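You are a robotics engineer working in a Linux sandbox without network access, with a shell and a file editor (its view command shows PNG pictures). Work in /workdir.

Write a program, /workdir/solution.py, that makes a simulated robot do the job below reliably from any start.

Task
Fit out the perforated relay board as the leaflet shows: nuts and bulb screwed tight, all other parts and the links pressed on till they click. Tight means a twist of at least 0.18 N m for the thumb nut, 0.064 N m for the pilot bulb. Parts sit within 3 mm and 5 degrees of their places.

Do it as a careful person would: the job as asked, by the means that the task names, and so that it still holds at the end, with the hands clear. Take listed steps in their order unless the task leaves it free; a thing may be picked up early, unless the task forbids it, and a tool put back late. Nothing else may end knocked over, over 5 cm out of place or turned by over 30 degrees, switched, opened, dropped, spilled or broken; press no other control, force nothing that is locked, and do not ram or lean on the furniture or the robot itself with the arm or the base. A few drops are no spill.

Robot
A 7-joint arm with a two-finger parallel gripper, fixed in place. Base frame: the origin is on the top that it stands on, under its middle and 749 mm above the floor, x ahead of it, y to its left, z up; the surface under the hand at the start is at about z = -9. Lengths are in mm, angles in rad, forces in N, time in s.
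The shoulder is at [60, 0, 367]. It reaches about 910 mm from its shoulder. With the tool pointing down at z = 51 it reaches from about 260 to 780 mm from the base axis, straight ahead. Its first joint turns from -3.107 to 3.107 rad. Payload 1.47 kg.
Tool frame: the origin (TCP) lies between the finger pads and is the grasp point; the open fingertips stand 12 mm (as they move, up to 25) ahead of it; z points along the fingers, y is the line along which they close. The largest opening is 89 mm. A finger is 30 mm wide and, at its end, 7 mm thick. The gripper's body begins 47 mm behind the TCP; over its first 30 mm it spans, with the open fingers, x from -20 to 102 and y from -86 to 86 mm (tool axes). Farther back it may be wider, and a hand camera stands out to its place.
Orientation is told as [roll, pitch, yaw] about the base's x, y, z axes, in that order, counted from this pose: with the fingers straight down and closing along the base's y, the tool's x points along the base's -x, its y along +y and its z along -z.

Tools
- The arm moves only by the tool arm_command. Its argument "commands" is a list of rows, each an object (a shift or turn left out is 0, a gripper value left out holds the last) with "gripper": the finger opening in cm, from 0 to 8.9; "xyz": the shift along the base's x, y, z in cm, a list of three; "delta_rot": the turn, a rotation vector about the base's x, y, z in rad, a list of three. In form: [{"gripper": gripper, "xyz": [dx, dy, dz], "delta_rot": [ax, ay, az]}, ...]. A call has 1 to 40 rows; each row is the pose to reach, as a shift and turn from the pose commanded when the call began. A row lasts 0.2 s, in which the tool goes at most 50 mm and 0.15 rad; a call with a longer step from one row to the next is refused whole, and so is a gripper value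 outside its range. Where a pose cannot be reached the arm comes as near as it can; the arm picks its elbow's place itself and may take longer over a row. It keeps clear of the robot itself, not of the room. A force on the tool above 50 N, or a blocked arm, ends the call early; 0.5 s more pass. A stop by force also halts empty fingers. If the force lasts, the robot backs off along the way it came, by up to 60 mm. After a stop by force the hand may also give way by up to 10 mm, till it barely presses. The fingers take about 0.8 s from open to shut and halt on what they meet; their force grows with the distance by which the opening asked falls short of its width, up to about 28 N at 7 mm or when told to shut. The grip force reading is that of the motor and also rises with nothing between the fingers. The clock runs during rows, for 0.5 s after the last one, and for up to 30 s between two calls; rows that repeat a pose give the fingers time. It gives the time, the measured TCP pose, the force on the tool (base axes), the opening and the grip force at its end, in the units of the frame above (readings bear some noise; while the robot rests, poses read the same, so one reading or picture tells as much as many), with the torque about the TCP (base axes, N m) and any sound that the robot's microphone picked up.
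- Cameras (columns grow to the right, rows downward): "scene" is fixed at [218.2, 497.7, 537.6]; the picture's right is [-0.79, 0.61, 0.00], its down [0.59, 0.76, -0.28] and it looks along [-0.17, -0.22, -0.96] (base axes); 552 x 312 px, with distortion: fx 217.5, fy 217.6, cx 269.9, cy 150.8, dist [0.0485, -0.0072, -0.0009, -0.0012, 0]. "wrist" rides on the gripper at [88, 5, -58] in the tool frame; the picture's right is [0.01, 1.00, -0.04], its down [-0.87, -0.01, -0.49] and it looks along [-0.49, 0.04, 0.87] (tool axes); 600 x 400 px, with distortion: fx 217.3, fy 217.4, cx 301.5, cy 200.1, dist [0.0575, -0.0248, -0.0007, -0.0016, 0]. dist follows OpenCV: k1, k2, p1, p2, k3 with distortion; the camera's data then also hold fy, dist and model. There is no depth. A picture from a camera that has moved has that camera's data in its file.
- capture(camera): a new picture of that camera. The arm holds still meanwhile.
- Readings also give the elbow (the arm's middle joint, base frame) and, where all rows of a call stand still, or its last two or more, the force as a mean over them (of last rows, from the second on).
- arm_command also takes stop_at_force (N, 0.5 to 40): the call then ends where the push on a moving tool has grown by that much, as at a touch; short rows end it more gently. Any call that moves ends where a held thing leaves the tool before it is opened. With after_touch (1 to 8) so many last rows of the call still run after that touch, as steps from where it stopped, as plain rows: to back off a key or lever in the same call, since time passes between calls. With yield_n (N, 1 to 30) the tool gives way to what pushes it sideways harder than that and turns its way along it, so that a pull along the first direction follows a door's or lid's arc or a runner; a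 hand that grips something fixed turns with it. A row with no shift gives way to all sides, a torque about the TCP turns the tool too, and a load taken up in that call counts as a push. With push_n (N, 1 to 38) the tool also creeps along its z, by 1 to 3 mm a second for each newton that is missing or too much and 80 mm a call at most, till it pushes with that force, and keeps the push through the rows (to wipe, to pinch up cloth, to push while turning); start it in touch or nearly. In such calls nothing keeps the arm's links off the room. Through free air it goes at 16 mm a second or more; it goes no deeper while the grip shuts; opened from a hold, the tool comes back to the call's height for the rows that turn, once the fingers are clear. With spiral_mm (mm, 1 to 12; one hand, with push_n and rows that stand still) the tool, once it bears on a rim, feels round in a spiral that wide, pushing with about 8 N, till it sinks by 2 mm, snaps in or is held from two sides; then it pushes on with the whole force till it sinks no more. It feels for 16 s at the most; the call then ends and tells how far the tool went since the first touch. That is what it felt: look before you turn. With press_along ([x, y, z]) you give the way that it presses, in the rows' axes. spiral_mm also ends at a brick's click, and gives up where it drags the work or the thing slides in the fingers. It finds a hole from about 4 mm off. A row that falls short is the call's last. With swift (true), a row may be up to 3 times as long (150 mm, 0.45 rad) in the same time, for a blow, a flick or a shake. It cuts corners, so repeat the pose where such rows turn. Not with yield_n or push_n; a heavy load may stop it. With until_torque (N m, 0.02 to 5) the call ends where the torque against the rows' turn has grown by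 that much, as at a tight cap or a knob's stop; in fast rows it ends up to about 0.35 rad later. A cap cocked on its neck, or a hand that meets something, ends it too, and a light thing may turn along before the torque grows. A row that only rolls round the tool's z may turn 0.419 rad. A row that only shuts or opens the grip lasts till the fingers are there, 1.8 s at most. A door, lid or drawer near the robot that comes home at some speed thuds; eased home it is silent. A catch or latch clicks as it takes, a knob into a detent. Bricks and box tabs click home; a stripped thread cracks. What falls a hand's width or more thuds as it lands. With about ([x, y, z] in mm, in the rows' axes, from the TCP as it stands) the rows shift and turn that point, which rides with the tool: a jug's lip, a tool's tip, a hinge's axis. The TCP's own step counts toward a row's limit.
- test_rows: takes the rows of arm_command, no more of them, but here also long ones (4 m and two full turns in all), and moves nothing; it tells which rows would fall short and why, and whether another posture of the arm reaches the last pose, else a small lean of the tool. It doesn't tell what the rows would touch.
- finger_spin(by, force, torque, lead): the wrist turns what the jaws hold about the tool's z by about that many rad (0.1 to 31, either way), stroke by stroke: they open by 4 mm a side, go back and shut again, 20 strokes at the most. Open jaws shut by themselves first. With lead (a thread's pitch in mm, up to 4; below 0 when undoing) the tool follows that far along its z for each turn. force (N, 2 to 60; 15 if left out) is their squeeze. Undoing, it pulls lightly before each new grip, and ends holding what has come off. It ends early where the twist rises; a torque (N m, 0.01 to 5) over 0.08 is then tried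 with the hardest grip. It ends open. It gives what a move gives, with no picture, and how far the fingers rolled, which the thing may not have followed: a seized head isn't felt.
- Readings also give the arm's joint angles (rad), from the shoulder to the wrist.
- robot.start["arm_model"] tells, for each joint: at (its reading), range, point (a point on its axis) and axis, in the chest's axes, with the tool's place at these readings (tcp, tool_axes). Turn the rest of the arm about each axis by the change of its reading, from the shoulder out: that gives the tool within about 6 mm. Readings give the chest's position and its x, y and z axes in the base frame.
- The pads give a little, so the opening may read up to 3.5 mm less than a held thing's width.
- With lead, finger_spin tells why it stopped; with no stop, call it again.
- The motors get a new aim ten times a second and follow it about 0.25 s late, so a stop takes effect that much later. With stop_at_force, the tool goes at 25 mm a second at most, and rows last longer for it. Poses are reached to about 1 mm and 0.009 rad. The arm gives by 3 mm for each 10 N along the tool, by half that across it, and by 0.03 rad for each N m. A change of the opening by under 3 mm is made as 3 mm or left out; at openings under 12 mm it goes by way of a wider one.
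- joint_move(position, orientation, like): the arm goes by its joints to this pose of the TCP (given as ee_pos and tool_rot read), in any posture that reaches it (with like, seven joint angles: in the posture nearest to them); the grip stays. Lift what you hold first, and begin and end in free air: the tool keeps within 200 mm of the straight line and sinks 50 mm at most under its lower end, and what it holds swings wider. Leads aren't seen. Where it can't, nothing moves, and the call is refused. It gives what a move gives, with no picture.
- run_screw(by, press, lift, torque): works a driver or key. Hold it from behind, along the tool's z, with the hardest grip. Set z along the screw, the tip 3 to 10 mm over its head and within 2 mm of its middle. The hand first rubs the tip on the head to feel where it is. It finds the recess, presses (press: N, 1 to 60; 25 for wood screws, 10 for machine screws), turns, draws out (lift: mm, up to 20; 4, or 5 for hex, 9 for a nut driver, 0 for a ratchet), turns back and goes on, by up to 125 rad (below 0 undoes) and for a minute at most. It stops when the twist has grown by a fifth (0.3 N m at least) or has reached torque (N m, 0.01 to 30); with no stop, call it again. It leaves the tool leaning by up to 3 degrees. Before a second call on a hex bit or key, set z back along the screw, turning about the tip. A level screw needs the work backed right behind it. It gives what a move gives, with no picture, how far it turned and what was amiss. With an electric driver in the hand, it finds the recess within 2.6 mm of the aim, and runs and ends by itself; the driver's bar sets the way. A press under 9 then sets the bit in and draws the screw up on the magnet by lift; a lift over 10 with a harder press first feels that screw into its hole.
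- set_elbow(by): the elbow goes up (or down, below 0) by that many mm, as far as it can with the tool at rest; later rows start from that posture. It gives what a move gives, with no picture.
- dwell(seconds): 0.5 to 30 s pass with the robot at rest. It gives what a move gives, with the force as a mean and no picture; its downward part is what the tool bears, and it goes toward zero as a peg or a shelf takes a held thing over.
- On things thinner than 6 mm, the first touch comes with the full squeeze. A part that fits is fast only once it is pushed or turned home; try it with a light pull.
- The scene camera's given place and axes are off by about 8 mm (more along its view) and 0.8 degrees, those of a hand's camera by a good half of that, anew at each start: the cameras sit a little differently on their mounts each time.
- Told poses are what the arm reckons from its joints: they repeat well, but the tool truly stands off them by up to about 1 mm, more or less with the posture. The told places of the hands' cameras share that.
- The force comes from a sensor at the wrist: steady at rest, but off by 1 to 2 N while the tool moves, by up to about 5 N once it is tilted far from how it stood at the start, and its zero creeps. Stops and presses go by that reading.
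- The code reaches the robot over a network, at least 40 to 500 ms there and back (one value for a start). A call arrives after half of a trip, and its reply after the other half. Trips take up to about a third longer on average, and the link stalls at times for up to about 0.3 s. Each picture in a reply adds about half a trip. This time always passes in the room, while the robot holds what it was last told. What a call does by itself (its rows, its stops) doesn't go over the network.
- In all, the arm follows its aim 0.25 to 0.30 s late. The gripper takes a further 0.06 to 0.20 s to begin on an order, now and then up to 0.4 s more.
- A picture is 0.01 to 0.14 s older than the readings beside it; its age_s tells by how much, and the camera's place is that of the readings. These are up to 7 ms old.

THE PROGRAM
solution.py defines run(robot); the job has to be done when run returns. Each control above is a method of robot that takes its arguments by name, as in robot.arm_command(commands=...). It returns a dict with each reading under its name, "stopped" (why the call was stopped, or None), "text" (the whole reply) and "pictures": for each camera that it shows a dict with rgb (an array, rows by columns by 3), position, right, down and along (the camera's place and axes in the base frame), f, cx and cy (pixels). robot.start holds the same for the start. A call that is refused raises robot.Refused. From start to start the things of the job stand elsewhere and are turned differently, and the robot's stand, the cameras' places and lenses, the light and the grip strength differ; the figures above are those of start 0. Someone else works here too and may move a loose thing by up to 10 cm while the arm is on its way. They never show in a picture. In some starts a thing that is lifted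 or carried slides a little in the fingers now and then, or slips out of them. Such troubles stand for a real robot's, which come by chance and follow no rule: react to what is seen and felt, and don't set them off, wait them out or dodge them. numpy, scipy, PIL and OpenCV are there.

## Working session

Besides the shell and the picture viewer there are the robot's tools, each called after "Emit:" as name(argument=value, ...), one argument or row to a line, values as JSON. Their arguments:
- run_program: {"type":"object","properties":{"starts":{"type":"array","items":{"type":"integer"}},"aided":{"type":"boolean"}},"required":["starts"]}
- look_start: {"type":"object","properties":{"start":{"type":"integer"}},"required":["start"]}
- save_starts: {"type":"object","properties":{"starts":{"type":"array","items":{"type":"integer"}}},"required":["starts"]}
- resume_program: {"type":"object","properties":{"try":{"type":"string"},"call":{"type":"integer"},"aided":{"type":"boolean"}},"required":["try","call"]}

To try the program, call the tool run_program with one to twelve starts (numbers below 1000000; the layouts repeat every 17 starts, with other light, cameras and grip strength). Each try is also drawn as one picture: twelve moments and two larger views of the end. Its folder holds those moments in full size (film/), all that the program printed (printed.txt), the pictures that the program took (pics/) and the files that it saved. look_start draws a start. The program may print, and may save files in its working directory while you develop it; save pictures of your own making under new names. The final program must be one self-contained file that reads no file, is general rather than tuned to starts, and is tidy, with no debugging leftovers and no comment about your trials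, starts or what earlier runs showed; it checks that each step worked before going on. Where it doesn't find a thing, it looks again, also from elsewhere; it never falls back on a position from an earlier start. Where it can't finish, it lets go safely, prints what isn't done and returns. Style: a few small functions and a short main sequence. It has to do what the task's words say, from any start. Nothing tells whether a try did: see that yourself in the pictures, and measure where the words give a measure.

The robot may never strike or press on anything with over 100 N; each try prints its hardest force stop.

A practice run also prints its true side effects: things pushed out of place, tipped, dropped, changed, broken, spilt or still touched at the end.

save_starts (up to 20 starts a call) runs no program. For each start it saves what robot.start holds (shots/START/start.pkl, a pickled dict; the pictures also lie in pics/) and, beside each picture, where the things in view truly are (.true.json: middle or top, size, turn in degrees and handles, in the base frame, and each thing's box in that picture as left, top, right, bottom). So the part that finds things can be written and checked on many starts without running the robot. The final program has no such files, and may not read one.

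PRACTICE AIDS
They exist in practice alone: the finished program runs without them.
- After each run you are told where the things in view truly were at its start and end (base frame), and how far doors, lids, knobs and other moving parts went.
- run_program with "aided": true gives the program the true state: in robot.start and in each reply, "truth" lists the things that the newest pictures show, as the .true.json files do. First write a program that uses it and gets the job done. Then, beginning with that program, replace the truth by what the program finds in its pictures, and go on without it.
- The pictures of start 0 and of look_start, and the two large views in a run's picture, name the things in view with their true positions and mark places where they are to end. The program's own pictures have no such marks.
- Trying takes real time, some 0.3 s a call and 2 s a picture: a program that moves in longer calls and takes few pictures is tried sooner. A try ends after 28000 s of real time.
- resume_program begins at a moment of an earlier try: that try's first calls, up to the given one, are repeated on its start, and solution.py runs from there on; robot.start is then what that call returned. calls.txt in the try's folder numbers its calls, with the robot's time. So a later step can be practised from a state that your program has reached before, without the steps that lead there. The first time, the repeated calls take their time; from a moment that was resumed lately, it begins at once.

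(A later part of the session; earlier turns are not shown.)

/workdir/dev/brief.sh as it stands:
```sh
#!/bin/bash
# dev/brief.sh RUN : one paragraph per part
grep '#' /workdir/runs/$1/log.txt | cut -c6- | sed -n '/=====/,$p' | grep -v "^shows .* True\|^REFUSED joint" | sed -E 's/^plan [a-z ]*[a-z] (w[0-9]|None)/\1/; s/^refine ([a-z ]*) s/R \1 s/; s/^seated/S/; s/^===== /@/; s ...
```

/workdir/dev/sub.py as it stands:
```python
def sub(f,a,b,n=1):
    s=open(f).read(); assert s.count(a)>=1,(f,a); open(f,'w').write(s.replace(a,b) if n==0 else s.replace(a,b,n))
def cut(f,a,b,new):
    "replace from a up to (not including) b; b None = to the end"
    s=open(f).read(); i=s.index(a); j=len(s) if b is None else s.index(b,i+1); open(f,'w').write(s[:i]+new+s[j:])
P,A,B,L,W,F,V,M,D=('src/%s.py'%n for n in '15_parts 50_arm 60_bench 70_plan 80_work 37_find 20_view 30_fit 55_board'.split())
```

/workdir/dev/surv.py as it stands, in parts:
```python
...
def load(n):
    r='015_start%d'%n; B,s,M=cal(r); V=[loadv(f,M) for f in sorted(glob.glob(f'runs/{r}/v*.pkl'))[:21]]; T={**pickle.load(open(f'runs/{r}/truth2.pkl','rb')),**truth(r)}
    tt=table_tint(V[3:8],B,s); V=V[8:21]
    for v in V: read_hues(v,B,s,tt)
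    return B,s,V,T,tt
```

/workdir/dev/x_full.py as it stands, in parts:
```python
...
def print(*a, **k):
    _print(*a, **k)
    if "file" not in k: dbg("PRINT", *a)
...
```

Emit:
run_program(
  starts=[52,53,54,55,56,57,59,60,61,64,65,66],
  aided=true,
)

```text
start 52: the program ran to its end; ended at 2011 s after 950 calls; force stops 0; side effects: none; picture: runs/019_start52/film.png
truly, at the start (base frame, mm): mounting rail middle [484.0, 52.0, 14.0], turned 64.0 degrees; thumb nut middle [349.0, -111.0, 8.0], turned 5.0 degrees; thumb nut middle [495.0, -118.0, 8.0], turned -62.0 degrees; grey overload relay middle [199.0, 419.0, 43.0], turned -38.0 degrees; blue terminal link middle [-33.0, 344.0, 27.0], turned -39.0 degrees; red terminal link middle [29.0, 294.0, 27.0], turned -39.0 degrees; blue overload relay middle [128.0, 486.0, 43.0], turned -50.0 degrees; white dial cover middle [117.0, 549.0, 4.0], turned -26.0 degrees; yellow terminal link middle [-2.0, 319.0, 27.0], turned -39.0 degrees; green terminal link middle [61.0, 269.0, 27.0], turned -39.0 degrees; grey terminal block middle [540.0, 29.0, 22.0], turned -26.0 degrees; blue terminal block middle [578.0, 23.0, 22.0], turned -20.0 degrees; green terminal block middle [625.0, -93.0, 22.0], turned -21.0 degrees; safety breaker middle [148.0, 310.0, 17.0], turned -41.0 degrees; surface switch middle [72.0, 388.0, 10.0], turned -57.0 degrees; fuse base middle [21.0, 438.0, 9.0], turned -52.0 degrees
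truly, at the end (base frame, mm): mounting rail middle [333.0, 225.0, 22.0], turned -38.0 degrees; thumb nut middle [221.0, 314.0, 26.0], turned -45.0 degrees; thumb nut middle [444.0, 137.0, 26.0], turned -168.0 degrees; grey overload relay middle [269.0, 287.0, 61.0], turned -39.0 degrees; red dial cover middle [261.0, 299.0, 107.0], turned 161.0 degrees; blue terminal link middle [260.0, 276.0, 112.0], turned -38.0 degrees; red terminal link middle [241.0, 266.0, 70.0], turned -39.0 degrees; blue overload relay middle [327.0, 241.0, 61.0], turned -38.0 degrees; white dial cover middle [318.0, 253.0, 107.0], turned -95.0 degrees; yellow terminal link middle [318.0, 230.0, 112.0], turned -37.0 degrees; green terminal link middle [312.0, 209.0, 70.0], turned 143.0 degrees; grey terminal block middle [366.0, 199.0, 40.0], turned -38.0 degrees; blue terminal block middle [391.0, 180.0, 40.0], turned -38.0 degrees; green terminal block middle [416.0, 160.0, 40.0], turned -38.0 degrees; safety breaker middle [220.0, 162.0, 34.0], turned -38.0 degrees; surface switch middle [282.0, 112.0, 27.0], turned -38.0 degrees
fuse base: the arm did not get there (None)
fuse base: the arm did not get there (None)
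fuse base: the arm did not get there (None)
fuse base: the arm did not get there (None)
Not done: fuse base
Not done: fuse carrier

start 53: the program ran to its end; ended at 1590 s after 835 calls; force stops 0; side effects: none; picture: runs/019_start53/film.png
truly, at the start (base frame, mm): mounting rail middle [345.0, -314.0, 10.0], turned -6.0 degrees; thumb nut middle [353.0, 254.0, 0.0], turned -70.0 degrees; grey overload relay middle [457.0, 219.0, 34.0], turned 89.0 degrees; red dial cover middle [377.0, 309.0, -4.0], turned -88.0 degrees; blue overload relay middle [443.0, 131.0, 34.0], turned 99.0 degrees; grey terminal block middle [297.0, -388.0, 14.0], turned -55.0 degrees; blue terminal block middle [297.0, -510.0, 14.0], turned -48.0 degrees; green terminal block middle [339.0, -418.0, 14.0], turned -79.0 degrees; safety breaker middle [434.0, -396.0, 9.0], turned 4.0 degrees; surface switch middle [290.0, 204.0, 2.0], turned -79.0 degrees; fuse base middle [274.0, 302.0, 1.0], turned -97.0 degrees; batten lampholder middle [330.0, 143.0, 7.0], turned -73.0 degrees; pilot bulb middle [449.0, -478.0, 26.0], turned -88.0 degrees; relay board leaflet middle [600.0, -66.0, 115.0], turned -90.0 degrees
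truly, at the end (base frame, mm): mounting rail middle [360.0, -32.0, 18.0], turned -71.0 degrees; thumb nut middle [224.0, -450.0, 0.0], turned 84.0 degrees; thumb nut middle [362.0, -234.0, 18.0], turned 24.0 degrees; grey overload relay middle [457.0, 219.0, 34.0], turned 89.0 degrees; red dial cover middle [377.0, 309.0, -4.0], turned -88.0 degrees; blue overload relay middle [443.0, 131.0, 34.0], turned 99.0 degrees; white dial cover middle [78.0, -405.0, -4.0], turned -126.0 degrees; grey terminal block middle [297.0, -388.0, 14.0], turned -55.0 degrees; blue terminal block middle [297.0, -510.0, 14.0], turned -48.0 degrees; green terminal block middle [339.0, -418.0, 14.0], turned -79.0 degrees; safety breaker middle [239.0, -52.0, 25.0], turned -88.0 degrees; surface switch middle [242.0, -130.0, 18.0], turned -88.0 degrees; fuse base middle [273.0, 302.0, 1.0], turned -95.0 degrees; batten lampholder middle [244.0, -212.0, 24.0], turned 92.0 degrees; pilot bulb middle [244.0, -212.0, 51.0], turned 174.0 degrees; relay board leaflet middle [600.0, -66.0, 115.0], turned -90.0 degrees
rail: the arm did not get there (the held thing left the tool; the commanded pose is now the measured one)
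rail: it is not seen in its place
rail: it is not to be found
rail: it is not to be found
Not done: rail
left nut: it does not go on
left nut: it does not go on
left nut: it does not go on
left nut: it does not go on
left nut: the arm did not get there (the held thing left the tool; the commanded pose is now the measured one)
Not done: left nut
Not done: grey relay
Not done: blue relay
Not done: grey block
Not done: blue block
Not done: green block
Not done: red cover
Not done: white cover
Not done: blue link
Not done: yellow link
Not done: red link
Not done: green link
fuse base: the arm did not get there (None)
fuse base: the arm did not get there (None)
fuse base: the arm did not get there (None)
fuse base: the arm did not get there (None)
Not done: fuse base
Not done: fuse carrier

start 54: the program ran to its end; ended at 1890 s after 939 calls; force stops 0; side effects: none; picture: runs/019_start54/film.png
truly, at the start (base frame, mm): mounting rail middle [330.0, 91.0, 7.0], turned 36.0 degrees; thumb nut middle [273.0, -41.0, 1.0], turned -22.0 degrees; thumb nut middle [310.0, -85.0, 1.0], turned -73.0 degrees; grey overload relay middle [221.0, 589.0, 34.0], turned -66.0 degrees; red dial cover middle [129.0, 688.0, -3.0], turned -31.0 degrees; blue terminal link middle [-23.0, 524.0, 19.0], turned -60.0 degrees; red terminal link middle [15.0, 459.0, 19.0], turned -60.0 degrees; blue overload relay middle [221.0, 487.0, 34.0], turned -43.0 degrees; white dial cover middle [24.0, 520.0, -3.0], turned -53.0 degrees; yellow terminal link middle [-4.0, 492.0, 19.0], turned -60.0 degrees; green terminal link middle [34.0, 427.0, 19.0], turned -60.0 degrees; grey terminal block middle [364.0, 47.0, 14.0], turned -42.0 degrees; blue terminal block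 middle [435.0, -79.0, 14.0], turned 124.0 degrees; green terminal block middle [414.0, -34.0, 14.0], turned 94.0 degrees; safety breaker middle [128.0, 419.0, 9.0], turned -66.0 degrees; surface switch middle [70.0, 478.0, 3.0], turned -72.0 degrees
truly, at the end (base frame, mm): mounting rail middle [270.0, 282.0, 14.0], turned -60.0 degrees; thumb nut middle [202.0, 397.0, 18.0], turned 54.0 degrees; thumb nut middle [336.0, 166.0, 18.0], turned -46.0 degrees; grey overload relay middle [235.0, 358.0, 51.0], turned -60.0 degrees; blue terminal link middle [224.0, 351.0, 98.0], turned -60.0 degrees; red terminal link middle [203.0, 349.0, 60.0], turned -60.0 degrees; blue overload relay middle [269.0, 298.0, 51.0], turned -60.0 degrees; white dial cover middle [266.0, 311.0, 93.0], turned -160.0 degrees; yellow terminal link middle [258.0, 291.0, 98.0], turned -60.0 degrees; green terminal link middle [246.0, 275.0, 59.0], turned -59.0 degrees; grey terminal block middle [289.0, 247.0, 31.0], turned 121.0 degrees; blue terminal block middle [304.0, 222.0, 31.0], turned 120.0 degrees; green terminal block middle [319.0, 196.0, 31.0], turned 120.0 degrees; safety breaker middle [149.0, 264.0, 25.0], turned -60.0 degrees; surface switch middle [187.0, 199.0, 19.0], turned -60.0 degrees; fuse base middle [113.0, 326.0, 18.0], turned -60.0 degrees

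start 55: the program ran to its end; ended at 1974 s after 993 calls; force stops 1, the hardest at 68 N; side effects: none; picture: runs/019_start55/film.png
truly, at the start (base frame, mm): mounting rail middle [375.0, -249.0, 17.0], turned 10.0 degrees; grey overload relay middle [353.0, 180.0, 41.0], turned -85.0 degrees; red dial cover middle [404.0, 368.0, 3.0], turned -82.0 degrees; blue terminal link middle [173.0, 297.0, 25.0], turned -80.0 degrees; red terminal link middle [186.0, 222.0, 25.0], turned -80.0 degrees; blue overload relay middle [387.0, 284.0, 41.0], turned -101.0 degrees; white dial cover middle [332.0, 389.0, 3.0], turned -93.0 degrees; yellow terminal link middle [180.0, 259.0, 25.0], turned -80.0 degrees; green terminal link middle [193.0, 184.0, 25.0], turned -80.0 degrees; grey terminal block middle [342.0, -370.0, 20.0], turned 99.0 degrees; blue terminal block middle [330.0, -331.0, 20.0], turned 111.0 degrees; safety breaker middle [253.0, 176.0, 15.0], turned -73.0 degrees; surface switch middle [439.0, -319.0, 9.0], turned -2.0 degrees; fuse base middle [190.0, 356.0, 8.0], turned -104.0 degrees; fuse carrier middle [456.0, -407.0, 21.0], turned -80.0 degrees; batten lampholder middle [262.0, 270.0, 14.0], turned -83.0 degrees
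truly, at the end (base frame, mm): mounting rail middle [364.0, -32.0, 21.0], turned -80.0 degrees; thumb nut middle [388.0, -166.0, 24.0], turned -50.0 degrees; grey overload relay middle [358.0, 53.0, 58.0], turned -80.0 degrees; red dial cover middle [359.0, 66.0, 101.0], turned -127.0 degrees; blue terminal link middle [345.0, 51.0, 106.0], turned -80.0 degrees; blue overload relay middle [370.0, -17.0, 58.0], turned -80.0 degrees; white dial cover middle [371.0, -3.0, 101.0], turned -154.0 degrees; yellow terminal link middle [357.0, -19.0, 106.0], turned -79.0 degrees; green terminal link middle [339.0, -30.0, 66.0], turned -82.0 degrees; grey terminal block middle [371.0, -71.0, 37.0], turned 101.0 degrees; blue terminal block middle [376.0, -101.0, 37.0], turned 101.0 degrees; green terminal block middle [381.0, -131.0, 37.0], turned -80.0 degrees; safety breaker middle [244.0, -6.0, 32.0], turned -80.0 degrees; surface switch middle [257.0, -82.0, 25.0], turned -80.0 degrees; fuse base middle [232.0, 65.0, 25.0], turned -81.0 degrees; fuse carrier middle [232.0, 65.0, 39.0], turned -81.0 degrees
blue link: it is not seen in its place
green link: it is not in the fingers as it should be

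start 56: the program ran to its end; ended at 2252 s after 1068 calls; force stops 1, the hardest at 50 N; side effects: none; picture: runs/019_start56/film.png
truly, at the start (base frame, mm): mounting rail middle [289.0, -512.0, 10.0], turned -3.0 degrees; thumb nut middle [91.0, -573.0, 0.0], turned -106.0 degrees; thumb nut middle [104.0, -639.0, 0.0], turned -81.0 degrees; grey overload relay middle [412.0, 17.0, 36.0], turned -62.0 degrees; red dial cover middle [393.0, 115.0, -3.0], turned -94.0 degrees; blue terminal link middle [212.0, 28.0, 20.0], turned -93.0 degrees; red terminal link middle [210.0, -13.0, 20.0], turned -93.0 degrees; blue overload relay middle [422.0, -73.0, 36.0], turned -83.0 degrees; yellow terminal link middle [214.0, 68.0, 20.0], turned -93.0 degrees; green terminal link middle [208.0, -53.0, 20.0], turned -93.0 degrees; grey terminal block middle [276.0, -639.0, 15.0], turned 93.0 degrees; blue terminal block middle [159.0, -690.0, 15.0], turned 77.0 degrees; green terminal block middle [239.0, -594.0, 15.0], turned -78.0 degrees; safety breaker middle [354.0, -617.0, 10.0], turned 162.0 degrees; surface switch middle [291.0, 5.0, 3.0], turned -119.0 degrees; fuse base middle [282.0, 94.0, 2.0], turned -110.0 degrees
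truly, at the end (base frame, mm): mounting rail middle [331.0, -299.0, 15.0], turned -93.0 degrees; thumb nut middle [323.0, -442.0, 19.0], turned 145.0 degrees; grey overload relay middle [344.0, -210.0, 54.0], turned -93.0 degrees; red dial cover middle [349.0, -196.0, 100.0], turned -143.0 degrees; blue terminal link middle [330.0, -209.0, 105.0], turned -94.0 degrees; red terminal link middle [310.0, -200.0, 63.0], turned 87.0 degrees; blue overload relay middle [340.0, -284.0, 54.0], turned -94.0 degrees; white dial cover middle [345.0, -270.0, 100.0], turned -141.0 degrees; yellow terminal link middle [326.0, -283.0, 105.0], turned -92.0 degrees; green terminal link middle [306.0, -290.0, 64.0], turned 87.0 degrees; grey terminal block middle [328.0, -341.0, 33.0], turned 87.0 degrees; blue terminal block middle [327.0, -373.0, 33.0], turned 87.0 degrees; green terminal block middle [325.0, -404.0, 33.0], turned -93.0 degrees; safety breaker middle [212.0, -244.0, 27.0], turned -93.0 degrees; surface switch middle [208.0, -325.0, 20.0], turned -93.0 degrees; fuse base middle [216.0, -168.0, 19.0], turned -93.0 degrees

start 57: the program ran to its end; ended at 1934 s after 975 calls; force stops 0; side effects: none; picture: runs/019_start57/film.png
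truly, at the start (base frame, mm): mounting rail middle [283.0, -459.0, 14.0], turned -19.0 degrees; thumb nut middle [88.0, -408.0, 4.0], turned -118.0 degrees; grey overload relay middle [444.0, 42.0, 37.0], turned 98.0 degrees; red dial cover middle [359.0, 142.0, 1.0], turned -117.0 degrees; blue terminal link middle [238.0, 125.0, 22.0], turned -97.0 degrees; red terminal link middle [230.0, 51.0, 22.0], turned -97.0 degrees; blue overload relay middle [420.0, -54.0, 37.0], turned 107.0 degrees; yellow terminal link middle [234.0, 88.0, 22.0], turned -97.0 degrees; green terminal link middle [225.0, 15.0, 22.0], turned -97.0 degrees; grey terminal block middle [99.0, -496.0, 17.0], turned -101.0 degrees; blue terminal block middle [254.0, -518.0, 17.0], turned -133.0 degrees; green terminal block middle [187.0, -658.0, 17.0], turned -142.0 degrees; safety breaker middle [287.0, -31.0, 12.0], turned -86.0 degrees; surface switch middle [354.0, 66.0, 6.0], turned -103.0 degrees; fuse base middle [193.0, -582.0, 5.0], turned 172.0 degrees; fuse carrier middle [308.0, -629.0, 18.0], turned -97.0 degrees
truly, at the end (base frame, mm): mounting rail middle [326.0, -244.0, 17.0], turned -97.0 degrees; thumb nut middle [310.0, -374.0, 21.0], turned -19.0 degrees; thumb nut middle [341.0, -114.0, 21.0], turned 34.0 degrees; grey overload relay middle [343.0, -164.0, 53.0], turned -97.0 degrees; red dial cover middle [349.0, -152.0, 95.0], turned -125.0 degrees; blue terminal link middle [331.0, -162.0, 100.0], turned 83.0 degrees; red terminal link middle [313.0, -152.0, 62.0], turned 83.0 degrees; blue overload relay middle [335.0, -231.0, 53.0], turned -97.0 degrees; white dial cover middle [340.0, -219.0, 95.0], turned -151.0 degrees; yellow terminal link middle [322.0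, -230.0, 100.0], turned 83.0 degrees; green terminal link middle [303.0, -235.0, 62.0], turned 82.0 degrees; grey terminal block middle [321.0, -282.0, 33.0], turned -96.0 degrees; blue terminal block middle [318.0, -311.0, 33.0], turned -97.0 degrees; green terminal block middle [314.0, -340.0, 33.0], turned -97.0 degrees; safety breaker middle [287.0, -31.0, 12.0], turned -86.0 degrees; surface switch middle [212.0, -260.0, 22.0], turned -97.0 degrees
blue link: it is not in the fingers as it should be
breaker: out of reach
breaker: out of reach
breaker: out of reach
breaker: out of reach
Not done: breaker

start 59: the program crashed; ended at 1579 s after 766 calls; force stops 0; side effects: rb link green is still touched; picture: runs/019_start59/film.png
truly, at the start (base frame, mm): mounting rail middle [407.0, -326.0, 11.0], turned 25.0 degrees; grey overload relay middle [398.0, 207.0, 36.0], turned 118.0 degrees; blue overload relay middle [420.0, 136.0, 36.0], turned 103.0 degrees; white dial cover middle [500.0, 268.0, -2.0], turned -76.0 degrees; grey terminal block middle [464.0, -364.0, 15.0], turned -81.0 degrees; blue terminal block middle [437.0, -439.0, 15.0], turned 94.0 degrees; green terminal block middle [393.0, -404.0, 15.0], turned 94.0 degrees; safety breaker middle [308.0, 118.0, 10.0], turned -68.0 degrees; surface switch middle [305.0, 243.0, 4.0], turned -103.0 degrees; fuse base middle [256.0, 314.0, 3.0], turned -58.0 degrees; fuse carrier middle [523.0, -463.0, 16.0], turned -76.0 degrees; batten lampholder middle [559.0, -354.0, 9.0], turned -69.0 degrees; pilot bulb middle [576.0, -450.0, 27.0], turned -76.0 degrees; relay board leaflet middle [611.0, -1.0, 122.0], turned -78.0 degrees
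truly, at the end (base frame, mm): thumb nut middle [437.0, -229.0, 19.0], turned 92.0 degrees; grey overload relay middle [390.0, -12.0, 53.0], turned -75.0 degrees; blue overload relay middle [408.0, -81.0, 53.0], turned -76.0 degrees; green terminal link middle [215.0, 106.0, 45.0], turned -76.0 degrees; blue terminal block middle [421.0, -166.0, 32.0], turned 105.0 degrees; green terminal block middle [429.0, -195.0, 32.0], turned 105.0 degrees; safety breaker middle [308.0, 118.0, 10.0], turned -68.0 degrees; surface switch middle [305.0, 243.0, 4.0], turned -103.0 degrees; fuse base middle [256.0, 314.0, 3.0], turned -58.0 degrees; fuse carrier middle [523.0, -463.0, 16.0], turned -76.0 degrees; batten lampholder middle [559.0, -354.0, 9.0], turned -69.0 degrees; pilot bulb middle [576.0, -450.0, 27.0], turned -76.0 degrees; relay board leaflet middle [611.0, -1.0, 122.0], turned -78.0 degrees
(None)
fuse base: the arm did not get there (None)
fuse base: the arm did not get there (None)
fuse base: the arm did not get there (None)
fuse base: the arm did not get there (None)
Not done: fuse base
breaker: the arm did not get there (None)
breaker: the arm did not get there (None)
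breaker: the arm did not get there (None)
breaker: the arm did not get there (None)
breaker: the arm did not get there (None)
Not done: breaker
switch: the arm did not get there (None)
switch: the arm did not get there (None)
switch: the arm did not get there (None)
switch: the arm did not get there (None)
switch: the arm did not get there (None)
Not done: switch
lampholder: the arm did not get there (None)
lampholder: the arm did not get there (None)
lampholder: the arm did not get there (None)
lampholder: the arm did not get there (None)
lampholder: the arm did not get there (None)
Not done: lampholder
bulb: the arm did not get there (None)
bulb: the arm did not get there (None)
bulb: the arm did not get there (None)
bulb: the arm did not get there (None)
bulb: the arm did not get there (None)
Not done: bulb
fuse carrier: the arm did not get there (None)
fuse carrier: the arm did not get there (None)
fuse carrier: the arm did not get there (None)
fuse carrier: the arm did not get there (None)
fuse carrier: the arm did not get there (None)
Not done: fuse carrier
Traceback (most recent call last):
  File "solution.py", line 1377, in g
    if after: after(r, *a)
              ~~~~~^^^^^^^
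  File "solution.py", line 1417, in _final
    b.look_at(apply(b.board.pose, (x, y, 60)), 0, 45, 45)
    ~~~~~~~~~^^^^^^^^^^^^^^^^^^^^^^^^^^^^^^^^^^^^^^^^^^^^
  File "solution.py", line 947, in look_at
    self.go(pose)
    ~~~~~~~^^^^^^
  File "solution.py", line 934, in go
    self.arm.travel(pose, floor, self.obstacles(self.hold and self.hold.part), gap, self.hold.points() if self.hold else ())
    ~~~~~~~~~~~~~~~^^^^^^^^^^^^^^^^^^^^^^^^^^^^^^^^^^^^^^^^^^^^^^^^^^^^^^^^^^^^^^^^^^^^^^^^^^^^^^^^^^^^^^^^^^^^^^^^^^^^^^^^^
  File "solution.py", line 777, in travel
    self.check_at(start)
    ~~~~~~~~~~~~~^^^^^^^
  File "solution.py", line 759, in check_at
    raise Trouble(f"the arm did not get there ({self.reply['stopped']})")
<run_path>.Trouble: the arm did not get there (None)

start 60: the program ran to its end; ended at 1853 s after 949 calls; force stops 0; side effects: none; picture: runs/019_start60/film.png
truly, at the start (base frame, mm): mounting rail middle [307.0, -252.0, 12.0], turned -6.0 degrees; grey overload relay middle [507.0, 282.0, 35.0], turned -99.0 degrees; red dial cover middle [305.0, 382.0, -2.0], turned -84.0 degrees; red terminal link middle [259.0, 250.0, 20.0], turned -94.0 degrees; blue overload relay middle [459.0, 192.0, 35.0], turned -98.0 degrees; white dial cover middle [368.0, 383.0, -2.0], turned -122.0 degrees; yellow terminal link middle [261.0, 288.0, 20.0], turned -94.0 degrees; green terminal link middle [256.0, 212.0, 20.0], turned -94.0 degrees; grey terminal block middle [271.0, -346.0, 15.0], turned 49.0 degrees; blue terminal block middle [320.0, -299.0, 15.0], turned 94.0 degrees; green terminal block middle [292.0, -438.0, 15.0], turned -40.0 degrees; safety breaker middle [324.0, 189.0, 10.0], turned -88.0 degrees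; surface switch middle [314.0, 258.0, 4.0], turned -75.0 degrees; fuse base middle [409.0, 269.0, 3.0], turned -85.0 degrees; fuse carrier middle [372.0, -425.0, 16.0], turned -94.0 degrees; batten lampholder middle [433.0, -346.0, 9.0], turned -96.0 degrees
truly, at the end (base frame, mm): mounting rail middle [372.0, -39.0, 16.0], turned -94.0 degrees; thumb nut middle [362.0, -174.0, 19.0], turned -128.0 degrees; grey overload relay middle [385.0, 44.0, 52.0], turned -94.0 degrees; red dial cover middle [390.0, 57.0, 95.0], turned -160.0 degrees; blue terminal link middle [372.0, 45.0, 100.0], turned -94.0 degrees; red terminal link middle [354.0, 54.0, 61.0], turned -94.0 degrees; blue overload relay middle [380.0, -26.0, 52.0], turned -94.0 degrees; white dial cover middle [385.0, -13.0, 95.0], turned 165.0 degrees; yellow terminal link middle [367.0, -25.0, 100.0], turned -95.0 degrees; green terminal link middle [348.0, -31.0, 61.0], turned -94.0 degrees; grey terminal block middle [369.0, -79.0, 32.0], turned 86.0 degrees; blue terminal block middle [367.0, -109.0, 32.0], turned 86.0 degrees; green terminal block middle [365.0, -139.0, 32.0], turned -94.0 degrees; safety breaker middle [261.0, 14.0, 26.0], turned -94.0 degrees; surface switch middle [256.0, -62.0, 20.0], turned -94.0 degrees; fuse base middle [266.0, 86.0, 19.0], turned -94.0 degrees

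start 61: the program ran to its end; ended at 2553 s after 1075 calls; force stops 0; side effects: none; picture: runs/019_start61/film.png
truly, at the start (base frame, mm): mounting rail middle [345.0, -512.0, 17.0], turned 4.0 degrees; thumb nut middle [462.0, 74.0, 7.0], turned -46.0 degrees; thumb nut middle [242.0, -616.0, 7.0], turned -128.0 degrees; grey overload relay middle [452.0, -92.0, 42.0], turned -92.0 degrees; blue overload relay middle [459.0, 15.0, 42.0], turned -106.0 degrees; white dial cover middle [414.0, 88.0, 4.0], turned -74.0 degrees; grey terminal block middle [303.0, -686.0, 21.0], turned -82.0 degrees; blue terminal block middle [376.0, -570.0, 21.0], turned -48.0 degrees; green terminal block middle [297.0, -614.0, 21.0], turned -87.0 degrees; safety breaker middle [337.0, -91.0, 16.0], turned -86.0 degrees; surface switch middle [347.0, 5.0, 9.0], turned -97.0 degrees; fuse base middle [326.0, 125.0, 9.0], turned -64.0 degrees; fuse carrier middle [411.0, -689.0, 23.0], turned -89.0 degrees; batten lampholder middle [477.0, -573.0, 15.0], turned -81.0 degrees; pilot bulb middle [468.0, -688.0, 34.0], turned -89.0 degrees; relay board leaflet middle [612.0, -253.0, 131.0], turned -87.0 degrees
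truly, at the end (base frame, mm): mounting rail middle [380.0, -305.0, 22.0], turned -89.0 degrees; thumb nut middle [377.0, -163.0, 26.0], turned 156.0 degrees; thumb nut middle [383.0, -446.0, 26.0], turned 120.0 degrees; grey overload relay middle [386.0, -217.0, 60.0], turned -89.0 degrees; red dial cover middle [390.0, -203.0, 105.0], turned -44.0 degrees; blue overload relay middle [388.0, -291.0, 60.0], turned -89.0 degrees; white dial cover middle [392.0, -277.0, 106.0], turned -118.0 degrees; grey terminal block middle [381.0, -347.0, 39.0], turned -89.0 degrees; blue terminal block middle [382.0, -379.0, 39.0], turned -89.0 degrees; green terminal block middle [383.0, -410.0, 39.0], turned -88.0 degrees; safety breaker middle [260.0, -259.0, 33.0], turned -89.0 degrees; surface switch middle [261.0, -339.0, 26.0], turned -89.0 degrees; fuse base middle [258.0, -184.0, 26.0], turned -89.0 degrees; fuse carrier middle [258.0, -184.0, 41.0], turned -89.0 degrees; batten lampholder middle [263.0, -423.0, 31.0], turned -89.0 degrees; pilot bulb middle [263.0, -423.0, 59.0], turned -150.0 degrees
rail: it is not in the fingers as it should be
rail: it is not in the fingers as it should be
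rail: it is not in the fingers as it should be
white cover: it does not go on

start 64: the program ran to its end; ended at 2017 s after 994 calls; force stops 0; side effects: none; picture: runs/019_start64/film.png
truly, at the start (base frame, mm): mounting rail middle [269.0, -365.0, 12.0], turned -11.0 degrees; thumb nut middle [95.0, -386.0, 2.0], turned -101.0 degrees; grey overload relay middle [423.0, 73.0, 37.0], turned -108.0 degrees; red dial cover middle [329.0, 290.0, -1.0], turned -100.0 degrees; blue terminal link middle [273.0, 217.0, 21.0], turned -101.0 degrees; red terminal link middle [258.0, 141.0, 21.0], turned -101.0 degrees; blue overload relay middle [476.0, 130.0, 37.0], turned -108.0 degrees; white dial cover middle [443.0, 187.0, -1.0], turned -138.0 degrees; yellow terminal link middle [265.0, 179.0, 21.0], turned -101.0 degrees; green terminal link middle [251.0, 103.0, 21.0], turned -101.0 degrees; grey terminal block middle [237.0, -417.0, 16.0], turned -106.0 degrees; blue terminal block middle [278.0, -483.0, 16.0], turned -100.0 degrees; green terminal block middle [196.0, -543.0, 16.0], turned -121.0 degrees; safety breaker middle [312.0, 61.0, 11.0], turned -82.0 degrees; surface switch middle [348.0, 116.0, 5.0], turned -96.0 degrees; fuse base middle [381.0, 247.0, 4.0], turned -116.0 degrees
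truly, at the end (base frame, mm): mounting rail middle [337.0, -159.0, 16.0], turned -101.0 degrees; thumb nut middle [362.0, -24.0, 20.0], turned 122.0 degrees; thumb nut middle [311.0, -294.0, 20.0], turned 47.0 degrees; grey overload relay middle [361.0, -76.0, 54.0], turned -101.0 degrees; red dial cover middle [367.0, -64.0, 98.0], turned -172.0 degrees; blue terminal link middle [348.0, -74.0, 103.0], turned -100.0 degrees; blue overload relay middle [347.0, -146.0, 54.0], turned -101.0 degrees; white dial cover middle [353.0, -134.0, 98.0], turned 178.0 degrees; yellow terminal link middle [334.0, -144.0, 103.0], turned -100.0 degrees; green terminal link middle [314.0, -148.0, 63.0], turned -101.0 degrees; grey terminal block middle [329.0, -199.0, 33.0], turned -100.0 degrees; blue terminal block middle [323.0, -229.0, 33.0], turned -100.0 degrees; green terminal block middle [318.0, -259.0, 33.0], turned -100.0 degrees; safety breaker middle [231.0, -92.0, 27.0], turned -101.0 degrees; surface switch middle [217.0, -168.0, 21.0], turned -100.0 degrees; fuse base middle [245.0, -20.0, 20.0], turned -101.0 degrees
breaker: the arm did not get there (None)
breaker: the arm did not get there (None)
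breaker: the arm did not get there (None)
breaker: the arm did not get there (None)
Not done: breaker

start 65: the program ran to its end; ended at 1991 s after 925 calls; force stops 0; side effects: none; picture: runs/019_start65/film.png
truly, at the start (base frame, mm): mounting rail middle [343.0, -226.0, 14.0], turned 7.0 degrees; thumb nut middle [277.0, -309.0, 4.0], turned -107.0 degrees; thumb nut middle [210.0, -287.0, 4.0], turned -64.0 degrees; grey overload relay middle [436.0, 217.0, 36.0], turned -85.0 degrees; red dial cover middle [475.0, 258.0, 1.0], turned -101.0 degrees; blue overload relay middle [431.0, 297.0, 36.0], turned -79.0 degrees; white dial cover middle [421.0, 360.0, 1.0], turned -127.0 degrees; grey terminal block middle [343.0, -287.0, 17.0], turned -85.0 degrees; blue terminal block middle [235.0, -421.0, 17.0], turned -53.0 degrees; green terminal block middle [156.0, -305.0, 17.0], turned -101.0 degrees; safety breaker middle [329.0, 361.0, 12.0], turned -17.0 degrees; surface switch middle [310.0, 258.0, 6.0], turned -67.0 degrees; fuse base middle [478.0, -335.0, 5.0], turned -173.0 degrees; fuse carrier middle [392.0, -407.0, 18.0], turned -91.0 degrees; batten lampholder middle [326.0, 171.0, 11.0], turned -90.0 degrees; pilot bulb middle [443.0, -408.0, 28.0], turned -91.0 degrees
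truly, at the end (base frame, mm): mounting rail middle [370.0, -22.0, 17.0], turned -91.0 degrees; thumb nut middle [367.0, -150.0, 21.0], turned 119.0 degrees; grey overload relay middle [379.0, 58.0, 52.0], turned -91.0 degrees; red dial cover middle [383.0, 70.0, 93.0], turned -120.0 degrees; blue terminal link middle [367.0, 58.0, 97.0], turned -91.0 degrees; red terminal link middle [349.0, 66.0, 60.0], turned -92.0 degrees; blue overload relay middle [378.0, -9.0, 52.0], turned -92.0 degrees; white dial cover middle [382.0, 4.0, 93.0], turned 172.0 degrees; yellow terminal link middle [366.0, -8.0, 97.0], turned -92.0 degrees; green terminal link middle [347.0, -15.0, 60.0], turned -92.0 degrees; grey terminal block middle [369.0, -60.0, 33.0], turned -91.0 degrees; blue terminal block middle [368.0, -88.0, 33.0], turned -91.0 degrees; green terminal block middle [368.0, -117.0, 33.0], turned -91.0 degrees; safety breaker middle [263.0, 24.0, 27.0], turned -91.0 degrees; surface switch middle [261.0, -48.0, 21.0], turned -91.0 degrees; fuse base middle [264.0, 92.0, 21.0], turned -92.0 degrees

start 66: the program ran to its end; ended at 2588 s after 1273 calls; force stops 0; side effects: none; picture: runs/019_start66/film.png
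truly, at the start (base frame, mm): mounting rail middle [325.0, 31.0, 13.0], turned -8.0 degrees; thumb nut middle [189.0, 3.0, 3.0], turned -129.0 degrees; thumb nut middle [336.0, -68.0, 3.0], turned -115.0 degrees; grey overload relay middle [463.0, 454.0, 36.0], turned -79.0 degrees; red dial cover middle [334.0, 546.0, -1.0], turned -124.0 degrees; blue terminal link middle [296.0, 611.0, 21.0], turned -98.0 degrees; red terminal link middle [281.0, 499.0, 21.0], turned -98.0 degrees; blue overload relay middle [480.0, 540.0, 36.0], turned -96.0 degrees; white dial cover middle [554.0, 554.0, -1.0], turned -103.0 degrees; yellow terminal link middle [291.0, 574.0, 21.0], turned -98.0 degrees; green terminal link middle [286.0, 536.0, 21.0], turned -98.0 degrees; grey terminal block middle [159.0, -138.0, 16.0], turned -112.0 degrees; blue terminal block middle [292.0, -96.0, 16.0], turned -97.0 degrees; green terminal block middle [290.0, -40.0, 16.0], turned -117.0 degrees; safety breaker middle [347.0, 435.0, 11.0], turned -112.0 degrees; surface switch middle [380.0, 499.0, 5.0], turned -106.0 degrees
truly, at the end (base frame, mm): mounting rail middle [380.0, 240.0, 17.0], turned -97.0 degrees; thumb nut middle [398.0, 374.0, 20.0], turned -135.0 degrees; thumb nut middle [362.0, 107.0, 20.0], turned -106.0 degrees; grey overload relay middle [399.0, 322.0, 53.0], turned -98.0 degrees; red dial cover middle [405.0, 335.0, 96.0], turned -135.0 degrees; blue terminal link middle [386.0, 324.0, 101.0], turned -97.0 degrees; red terminal link middle [368.0, 335.0, 62.0], turned -97.0 degrees; blue overload relay middle [390.0, 253.0, 53.0], turned -98.0 degrees; yellow terminal link middle [377.0, 255.0, 101.0], turned -98.0 degrees; green terminal link middle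 [357.0, 250.0, 62.0], turned -98.0 degrees; grey terminal block middle [375.0, 201.0, 33.0], turned 83.0 degrees; blue terminal block middle [345.0, -20.0, 1.0], turned 168.0 degrees; green terminal block middle [367.0, 141.0, 33.0], turned -97.0 degrees; safety breaker middle [273.0, 301.0, 27.0], turned -98.0 degrees; surface switch middle [263.0, 225.0, 21.0], turned -98.0 degrees; fuse base middle [283.0, 372.0, 20.0], turned -98.0 degrees
blue block: the arm did not get there (the held thing left the tool; the commanded pose is now the measured one)
blue block: it is not to be found
blue block: it is not to be found
blue block: it is not to be found
Not done: blue block
breaker: the arm did not get there (the held thing left the tool; the commanded pose is now the measured one)
```

```bash
cd /workdir
for n in 52 53 59 64; do k=$(grep -n "did not get there (None" runs/019_start$n/log.txt | head -1 | cut -d: -f1); sed -n "$((k-3)),$((k))p" runs/019_start$n/log.txt | sed -E 's/ F \[[^]]*\] \[[^]]*\]//' | cut -c1-520; echo; done; grep -B6 -m1 "out of reach" runs/019_start57/log.txt | sed -E 's/ F \[[^]]*\] \[[^]]*\]//'| cut -c1-250
```

```text
694 2224 1476.5 joint_m position=[165.67 215.69 185.14] orientation=[0. 0.52 0.9 ] like=[ 0.91 -0.08 0.14 2.58 0.09 1.17 -3.05] -> [166.1 215.4 185.5] [0.0 0.522 0.902] g 27.3 28.0 J [0.9 -0.1 0.2 2.6 0.1 1.2 -3.1] |  | 
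695 2225 1477.8 arm_com n4 [ 0. -0. -102.1] [0. 0. 0.] g-1 -> [167.9 218.4 124.8] [0.009 0.532 0.906] g 27.6 27.7 J [0.8 0.1 0.2 2.6 0.1 1.0 -3.1] |  | out of reach, approached as far as the arm can: row 3 (row 3: the arm would meet the robot's body; short by 37.0 mm and 0.0 rad)
   # EVENT out of reach 695
   # PRINT fuse base: the arm did not get there (None)

532 1690 1024.9 arm_com n21 [ 37. 9.4 123. ] [ 0.35 -0.51 0.21] g-1 -> [282.6 26.6 289.9] [-0.004 -0.105 -3.11] g 26.2 27.6 J [2.0 1.4 -2.3 2.7 0.8 1.8 -0.8] |  | 
533 1693 1026.7 arm_com n7 [ -44.3 -4.9 -225. ] [-0. -0. 0.] g-1 -> [257.0 22.9 158.6] [0.0 -0.105 -3.11] g 26.2 27.7 J [2.1 1.9 -1.7 2.9 1.4 2.0 -0.9] |  | out of reach, approached as far as the arm can: row 4 (row 4: the arm would meet the robot's body; short by 19.0 mm and 0.0 rad)
   # EVENT out of reach 533
   # PRINT fuse base: the arm did not get there (None)

   # EVENT out of reach 650
651 2124 1423.4 arm_com n3 [ 21.1 13.4 105. ] [ 0. -0. 0.] g-1 -> [206.9 103.0 89.3] [0.0 -0.095 -2.901] g 20.1 28.0 J [0.4 -0.2 0.4 3.2 0.4 0.3 0.1] |  | out of reach, approached as far as the arm can: row 1 (row 1: the arm would meet the robot's body; short by 34.0 mm and 0.0 rad)
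   # EVENT out of reach 651
   # PRINT green link: the arm did not get there (None)

757 2278 1586.1 arm_com n16 [-104.7 63.4 51. ] [-0.06 0.34 0.89] g-1 -> [254.8 -122.2 230.0] [-0.002 0.004 -1.832] g 72.5 0.1 J [-1.3 -1.0 0.8 2.9 0.7 1.2 -2.4] |  | 
758 2279 1587.0 arm_com n4 [ -17.9 11.2 -125.2] [0. 0. 0.] g-1 -> [250.3 -118.8 196.7] [-0.003 0.004 -1.832] g 72.5 0.0 J [-1.3 -0.9 0.8 3.0 0.8 1.1 -2.4] |  | out of reach, approached as far as the arm can: row 1 (row 1: the arm would meet the robot's body; short by 9.0 mm and 0.0 rad)
   # EVENT out of reach 758
   # PRINT breaker: the arm did not get there (None)

733 2263 1530.4 joint_m position=[277.97 -29.85 74.4 ] orientation=[0. 0. 3.01] like=[-0.14 -0. -0. 3.1 0. 0.04 -0. ] -> [277.6 -29.9 74.2] [0.002 0.0 3.002] g 29.0 0.1 J [-0.3 -0.0 0.1 3.1 -0.1 0.0 0.0] |  | 
734 capture 
735 2266 1533.5 joint_m position=[287.84 -45.95 74.4 ] orientation=[-0. -0. -1.48] like=[-0.2 0.02 0. 3.06 0. 0.06 -1.86] -> [287.5 -46.2 73.9] [0.0 -0.002 -1.477] g 29.0 0.1 J [-0.4 0.0 0.2 3.1 -0.1 0.1 -1.8] |  | 
736 capture 
   # refine breaker s0.87 q0.71 d1.2 terr (-0.1 0.3 -0.6 -0.3 0.0) (286.6 -31.1 -4.2)
   # plan breaker w32 lean 6 6 o1 s7.0
   # PRINT breaker: out of reach
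```

```bash
cd /workdir && for n in 52 53 54 55 56 57 59 60 61 64 65 66; do echo "== $n $(grep -m1 '# size' runs/019_start$n/log.txt | cut -c5-16) slides: $(grep '# slide' runs/019_start$n/log.txt | awk '{printf $3" "}')"; bash dev/brief.sh 019_start$n | sed -E 's/R [a-z ]* (s[0-9.]+ q[-0-9.]+) d[0-9.]+ (\([^)]*\)|-);//g; s/S [a-z ]* q[-0-9.]+ \([^)]*\) (\([^)]*\)|-);//g; s/ lean//g; s/ s[0-9.]+;/;/g' | grep -E "EVENT (pop|passed|thud|crack|block)|spiral" | cut -c1-420; done
```

```text
== 52  size 1.0559 slides: 0.0 0.0 
== 53  size 1.0239 slides: 0.0 0.0 0.0 0.0 6.7 
rail call 68;w36 2 0 o0;EVENT thud 88;PRINT rail: the arm did not get there (the held thing left the tool; the commanded pose is now the measured one);
left nut call 305;w26 0 0 o0;t 18.9 (0.2 1.1) o0;slide 0 (-0.5 -0.7 -0.9 0 0);p8/2 19.3 (0.3 1.1) o0;spiral OUT 15.5 (-2.2 5.2) o0;PRINT left nut: it does not go on;t -18.5 (413.4 -168.2) o0;
left nut call 345;w26 0 0 o0;t 20.9 (0.5 0.5) o0;slide 0 (0.1 -0.9 -0.9 0 1);p9/2 20.4 (-0.1 0.2) o0;spiral OUT 17.5 (-0.2 -0.2) o0;PRINT left nut: it does not go on;t -18 (413.1 -167.9) o0;
left nut call 385;w26 0 0 o0;t 18.7 (-0.4 0.9) o0;slide 0 (-0.3 -0.1 -2.1 0 0);p10/4 16.4 (-0.7 2.8) o0;spiral OUT 14.9 (0.8 -6) o0;PRINT left nut: it does not go on;t -19.1 (409.9 -169.2) o0;
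left nut call 427;w26 0 0 o0;t 18.9 (0 0.8) o0;slide 0 (-0.3 -0.5 -0.9 0 0);p8/3 17.4 (-0.8 0.5) o0;spiral OUT 14.6 (0.8 -4.3) o0;PRINT left nut: it does not go on;EVENT thud 463;PRINT left nut: the arm did not get there (the held thing left the tool; the commanded pose is now the measured one);PRINT Not done: left nut;EVENT left the tool 464;
bulb call 747;w29 3 0 o0;t 5.5 (-0.2 -0.4) o0;EVENT pop 783;spin 3 it has come of;PRESS_ON lampholder;w36 0 0 o0;t o1;p18/2 o0;EVENT pop 800;spin 7 it has come of;spin 5 the twist at t;PRINT Not done: fuse carrier;
== 54  size 0.9925 slides: 0.0 0.0 0.0 0.0 0.0 
bulb call 828;w28 2 0 o0;t 3.7 (-0.1 -0.4) o0;EVENT pop 859;spin 10 the twist at t;PRESS_ON lampholder;w35 0 0 o0;t o1;p21/2 o0;EVENT left the tool 872;
== 55  size 1.0018 slides: -3.2 0.0 5.3 0.0 0.0 
breaker call 727;w33 6 6 o9;t 1.9 (-0.2 0.2) o1;EVENT pop 753;p18/2 4.5 (0.4 0) o1;slide 0 (-0.4 0.4 1.1 0.3 0);PRESS_ON breaker;w20 6 6 o8;t o1;EVENT passed its limit at 68 763;p29/7 o0;
fuse carrier call 901;w20 5 6 o6;t 8.6 (0.3 0.6) o1;slide 0 (0.3 -0.6 0.5 -0.1 2);p10/2 7 (0 0.4) o1;spiral SANK 5.7 (-0.3 0.4) o1;EVENT pop 944;p24/4 1.5 (-1.1 0) o1;slide 0 (-0.1 0.4 0.5 0.1 1);PRESS_ON fuse carrier;w0 6 6 o5;t o1;p22/3 o0;
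== 56  size 1.0619 slides: 0.0 0.0 0.0 0.0 0.0 -5.2 -2.4 0.0 
bulb call 856;w30 13 12 o3;EVENT pop 883;t 6.5 (0 -0.1) o1;p37/4 3.2 (0 0.1) o1;slide -2.4 (-0.2 -0.2 -1.8 0 0);spin 12 the twist at t;PRESS_ON lampholder;w37 6 6 o3;t o1;EVENT passed its limit at 50 919;p19/3 o1;PRESS_ON switch;w21 0 0 o0;t o1;EVENT left the tool 937;p40/6 o1;PRESS_ON green block;w0 1 1 o0;t o1;p39/5 o1;PRESS_ON blue block;w0 0 0 o0;t o1;p39/5 o1;PRESS_ON grey block;w0 0 0 o0;t o1;p39/3 o1;
== 57  size 0.9727 slides: 0.0 0.0 0.0 0.0 
== 59  size 1.0100 slides: 0.0 
== 60  size 0.9972 slides: 0.0 0.0 0.0 0.0 
yellow link call 543;w15 1 1 o0;t 9.4 (-0.3 0) o1;slide 0 (1.1 0.4 1.7 -0.9 0);p8/3 9.5 (-0.2 0.1) o1;spiral SANK 1.4 (0 -0.1) o0;
bulb call 820;w28 2 0 o0;t 6.8 (0.2 0.2) o0;EVENT pop 852;spin 12 it has come of;PRESS_ON lampholder;w35 0 0 o0;t o1;EVENT left the tool 866;p30/3 o0;spin 2 the twist at t;
fuse carrier call 880;w20 1 0 o4;t 8.4 (0 0.7) o1;slide 0 (-0.5 -0.1 0 -0.2 2);p9/3 7 (0.4 0.2) o1;EVENT pop 916;spiral SANK 5.3 (0.9 0.5) o2;p18/3 0.7 (0.5 0.5) o0;
== 61  size 1.0512 slides: 0.0 -2.2 0.0 0.0 
white cover call 533;w17 0 0 o0;t 3.7 (-0.1 0.5) o1;slide -2.2 (-0.5 -0.8 -0.2 0 0);p9/2 0.6 (0.4 0.2) o1;spiral OUT 0.5 (0.4 0) o1;PRINT white cover: it does not go on;t -102.6 (-364.5 31.1) o1;
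red link call 711;w21 5 5 o11;t 9.4 (0.1 -0.2) o1;slide 0 (-0.5 0.2 3.2 -3.3 1);p9/2 9 (0.3 1.1) o1;spiral SANK 2.3 (-0.1 0.4) o0;
bulb call 955;w30 20 18 o4;EVENT pop 982;t 8.3 (0.7 0.3) o1;spin 13 the twist at t;
fuse carrier call 997;w38 13 12 o4;t 8.6 (0.6 0.4) o1;slide 0 (-1.3 -0.9 0.1 -0.1 2);p7/2 7.7 (0.9 0.1) o1;spiral SANK 5.1 (0.7 -0.1) o1;p15/3 0.5 (0.6 -0.1) o0;
== 64  size 1.0182 slides: 0.0 0.0 0.0 0.0 
bulb call 833;w29 2 0 o0;t 5.9 (-0.2 -0.4) o0;EVENT pop 866;spin 5 it has come of;PRESS_ON lampholder;w36 0 0 o0;t o1;EVENT left the tool 878;p24/4 o0;EVENT pop 884;spin 3 it has come of;PRESS_ON lampholder;w36 0 0 o0;t o1;p20/2 o0;EVENT left the tool 899;spin 5 the twist at t;
fuse carrier call 912;w20 4 6 o6;t 8.8 (0.2 1) o1;slide 0 (-0.7 0.2 0.8 0.3 2);p12/3 8.2 (0 0.4) o1;spiral SANK 5.9 (0 0.7) o1;p26/6 1.5 (-0.1 0) o0;
== 65  size 0.9499 slides: 0.0 0.0 5.0 4.7 0.0 0.0 0.0 
== 66  size 0.9962 slides: 0.0 0.0 
blue block call 316;w48 0 0 o0;EVENT thud 334;PRINT blue block: the arm did not get there (the held thing left the tool; the commanded pose is now the measured one);
bulb call 1086;w28 2 0 o0;t 4.5 (0.1 -0.9) o0;EVENT pop 1121;spin 5 it has come of;PRESS_ON lampholder;w35 0 0 o0;t o1;spin 6 the twist at t;
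```

```bash
cd /workdir && grep -h "REFUSED" runs/01[89]_*/log.txt | sed -E 's/[0-9.]+/N/g' | sort | uniq -c; grep -c REFUSED runs/019_*/log.txt | tr '\n' ' '; echo; for n in 52 53 54 55 56 57 59 60 61 64 65 66; do grep "out of reach, app" runs/019_start$n/log.txt | head -4 | sed -E "s/^([0-9]+) .* (n[0-9]+ \[[^]]*\]).* -> (\[[^]]*\] \[[^]]*\]).* g ([0-9.]+) .*(J \[[^]]*\]).*\(row [0-9]+: ([^;]*); short by ([0-9.]+).*/$n \1 \2 \3 g\4 \5 \6 \7/; s/the arm would meet the robot's //" | cut -c1-200; done; python3 - <<'E'
import pickle,numpy as np,glob
s=pickle.load(open(sorted(glob.glob('shots/*/start.pkl'))[0],'rb')); m=s['arm_model']
for k in m: print(k,np.round(m[k],2).tolist())
E
```

```text
    117    # REFUSED joint_move it found no way there; nothing moved
runs/019_start52/log.txt:0 runs/019_start53/log.txt:4 runs/019_start54/log.txt:0 runs/019_start55/log.txt:14 runs/019_start56/log.txt:4 runs/019_start57/log.txt:26 runs/019_start59/log.txt:16 runs/019_start60/log.txt:7 runs/019_start61/log.txt:13 runs/019_start64/log.txt:16 runs/019_start65/log.txt:3 runs/019_start66/log.txt:1 
52 695 n4 [ 0. -0. -102.1] [167.9 218.4 124.8] [0.009 0.532 0.906] g27.6 J [0.8 0.1 0.2 2.6 0.1 1.0 -3.1] body 37.0
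52 723 n4 [ 0. -0. -102.] [168.2 218.5 125.3] [0.007 0.534 0.904] g27.6 J [0.9 0.1 0.2 2.6 0.1 1.0 -3.1] body 37.0
52 751 n4 [ 0. -0. -101.8] [168.0 218.9 124.8] [0.004 0.532 0.899] g27.6 J [0.9 0.1 0.2 2.6 0.1 1.0 -3.0] body 37.0
52 779 n4 [ 0. -0. -101.7] [168.2 219.0 124.4] [0.005 0.534 0.902] g27.9 J [0.9 0.1 0.1 2.6 0.1 1.0 -3.1] body 37.0
53 533 n7 [ -44.3 -4.9 -225. ] [257.0 22.9 158.6] [0.0 -0.105 -3.11] g26.2 J [2.1 1.9 -1.7 2.9 1.4 2.0 -0.9] body 19.0
53 565 n7 [ -44.3 -4.9 -225. ] [257.1 22.8 159.4] [0.004 -0.101 -3.11] g26.2 J [2.1 1.9 -1.8 2.9 1.4 2.0 -0.9] body 19.0
53 597 n7 [ -44.3 -4.9 -225. ] [257.1 22.6 159.0] [-0.002 -0.105 -3.11] g27.0 J [2.1 1.9 -1.8 2.9 1.4 2.0 -0.9] body 19.0
53 629 n7 [ -44.3 -4.9 -225. ] [257.1 22.8 158.8] [0.001 -0.103 -3.11] g27.0 J [2.1 1.9 -1.7 2.9 1.4 2.0 -0.9] body 19.0
56 565 n2 [ 2.9 -0.1 24.8] [224.1 67.4 94.4] [0.01 -0.117 3.024] g15.6 J [0.1 -0.3 0.4 3.2 0.5 0.4 0.2] body 3.0
59 650 n2 [ 2.3 0.5 24.9] [206.8 102.6 87.1] [-0.002 -0.095 -2.901] g20.1 J [0.4 -0.2 0.4 3.2 0.4 0.3 0.1] body 6.0
59 651 n3 [ 21.1 13.4 105. ] [206.9 103.0 89.3] [0.0 -0.095 -2.901] g20.1 J [0.4 -0.2 0.4 3.2 0.4 0.3 0.1] body 34.0
59 681 n2 [ 2.4 0.6 24.9] [206.0 102.3 68.5] [-0.002 -0.099 -2.899] g20.1 J [2.4 0.4 -1.4 3.0 1.3 0.4 -0.5] body 21.0
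59 682 n7 [ 51.4 32.6 285. ] [206.4 102.8 70.3] [-0.002 -0.099 -2.899] g20.1 J [2.5 0.4 -1.4 3.0 1.3 0.5 -0.5] body 40.0
64 758 n4 [ -17.9 11.2 -125.2] [250.3 -118.8 196.7] [-0.003 0.004 -1.832] g72.5 J [-1.3 -0.9 0.8 3.0 0.8 1.1 -2.4] body 9.0
64 759 n15 [-13.3 7.7 -91.8] [250.4 -119.1 197.1] [-0.002 0.004 -1.832] g72.5 J [-1.2 -0.9 0.8 3.0 0.8 1.0 -2.4] body 5.0
64 760 n15 [-13.4 8. -92.2] [250.4 -119.0 197.1] [-0.002 0.004 -1.832] g72.5 J [-1.2 -0.9 0.8 3.0 0.8 1.0 -2.4] body 6.0
64 761 n15 [-13.4 7.9 -92.2] [250.4 -119.0 197.1] [-0.002 0.004 -1.832] g72.5 J [-1.2 -0.9 0.8 3.0 0.8 1.0 -2.4] body 6.0
at [1.47, 0.11, 0.1, 2.14, -0.01, 0.89, -1.56]
range [[-3.05, 3.05], [-2.02, 2.06], [-3.05, 3.05], [-0.05, 3.16], [-3.05, 3.05], [-1.66, 3.11], [-3.05, 3.05]]
point [[60.0, 0.0, 0.0], [60.0, 0.0, 0.0], [63.1, 32.1, 291.3], [62.7, 84.3, 285.5], [58.9, 399.1, 130.0], [58.9, 399.1, 130.0], [57.7, 475.1, 33.0]]
axis [[0.0, 0.0, 1.0], [-1.0, 0.1, 0.0], [0.01, 0.11, 0.99], [-1.0, -0.01, 0.01], [-0.01, 0.78, -0.63], [-1.0, -0.02, -0.0], [0.0, 0.0, -1.0]]Traceback (most recent call last):
  File "<stdin>", line 3, in <module>
    return _wrapfunc(a, 'round', decimals=decimals, out=out)
    return _wrapit(obj, method, *args, **kwds)
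    result = getattr(arr, method)(*args, **kwds)
numpy._core._exceptions._UFuncOutputCastingError: Cannot cast ufunc 'multiply' output from dtype('float64') to dtype('bool') with casting rule 'same_kind'
```

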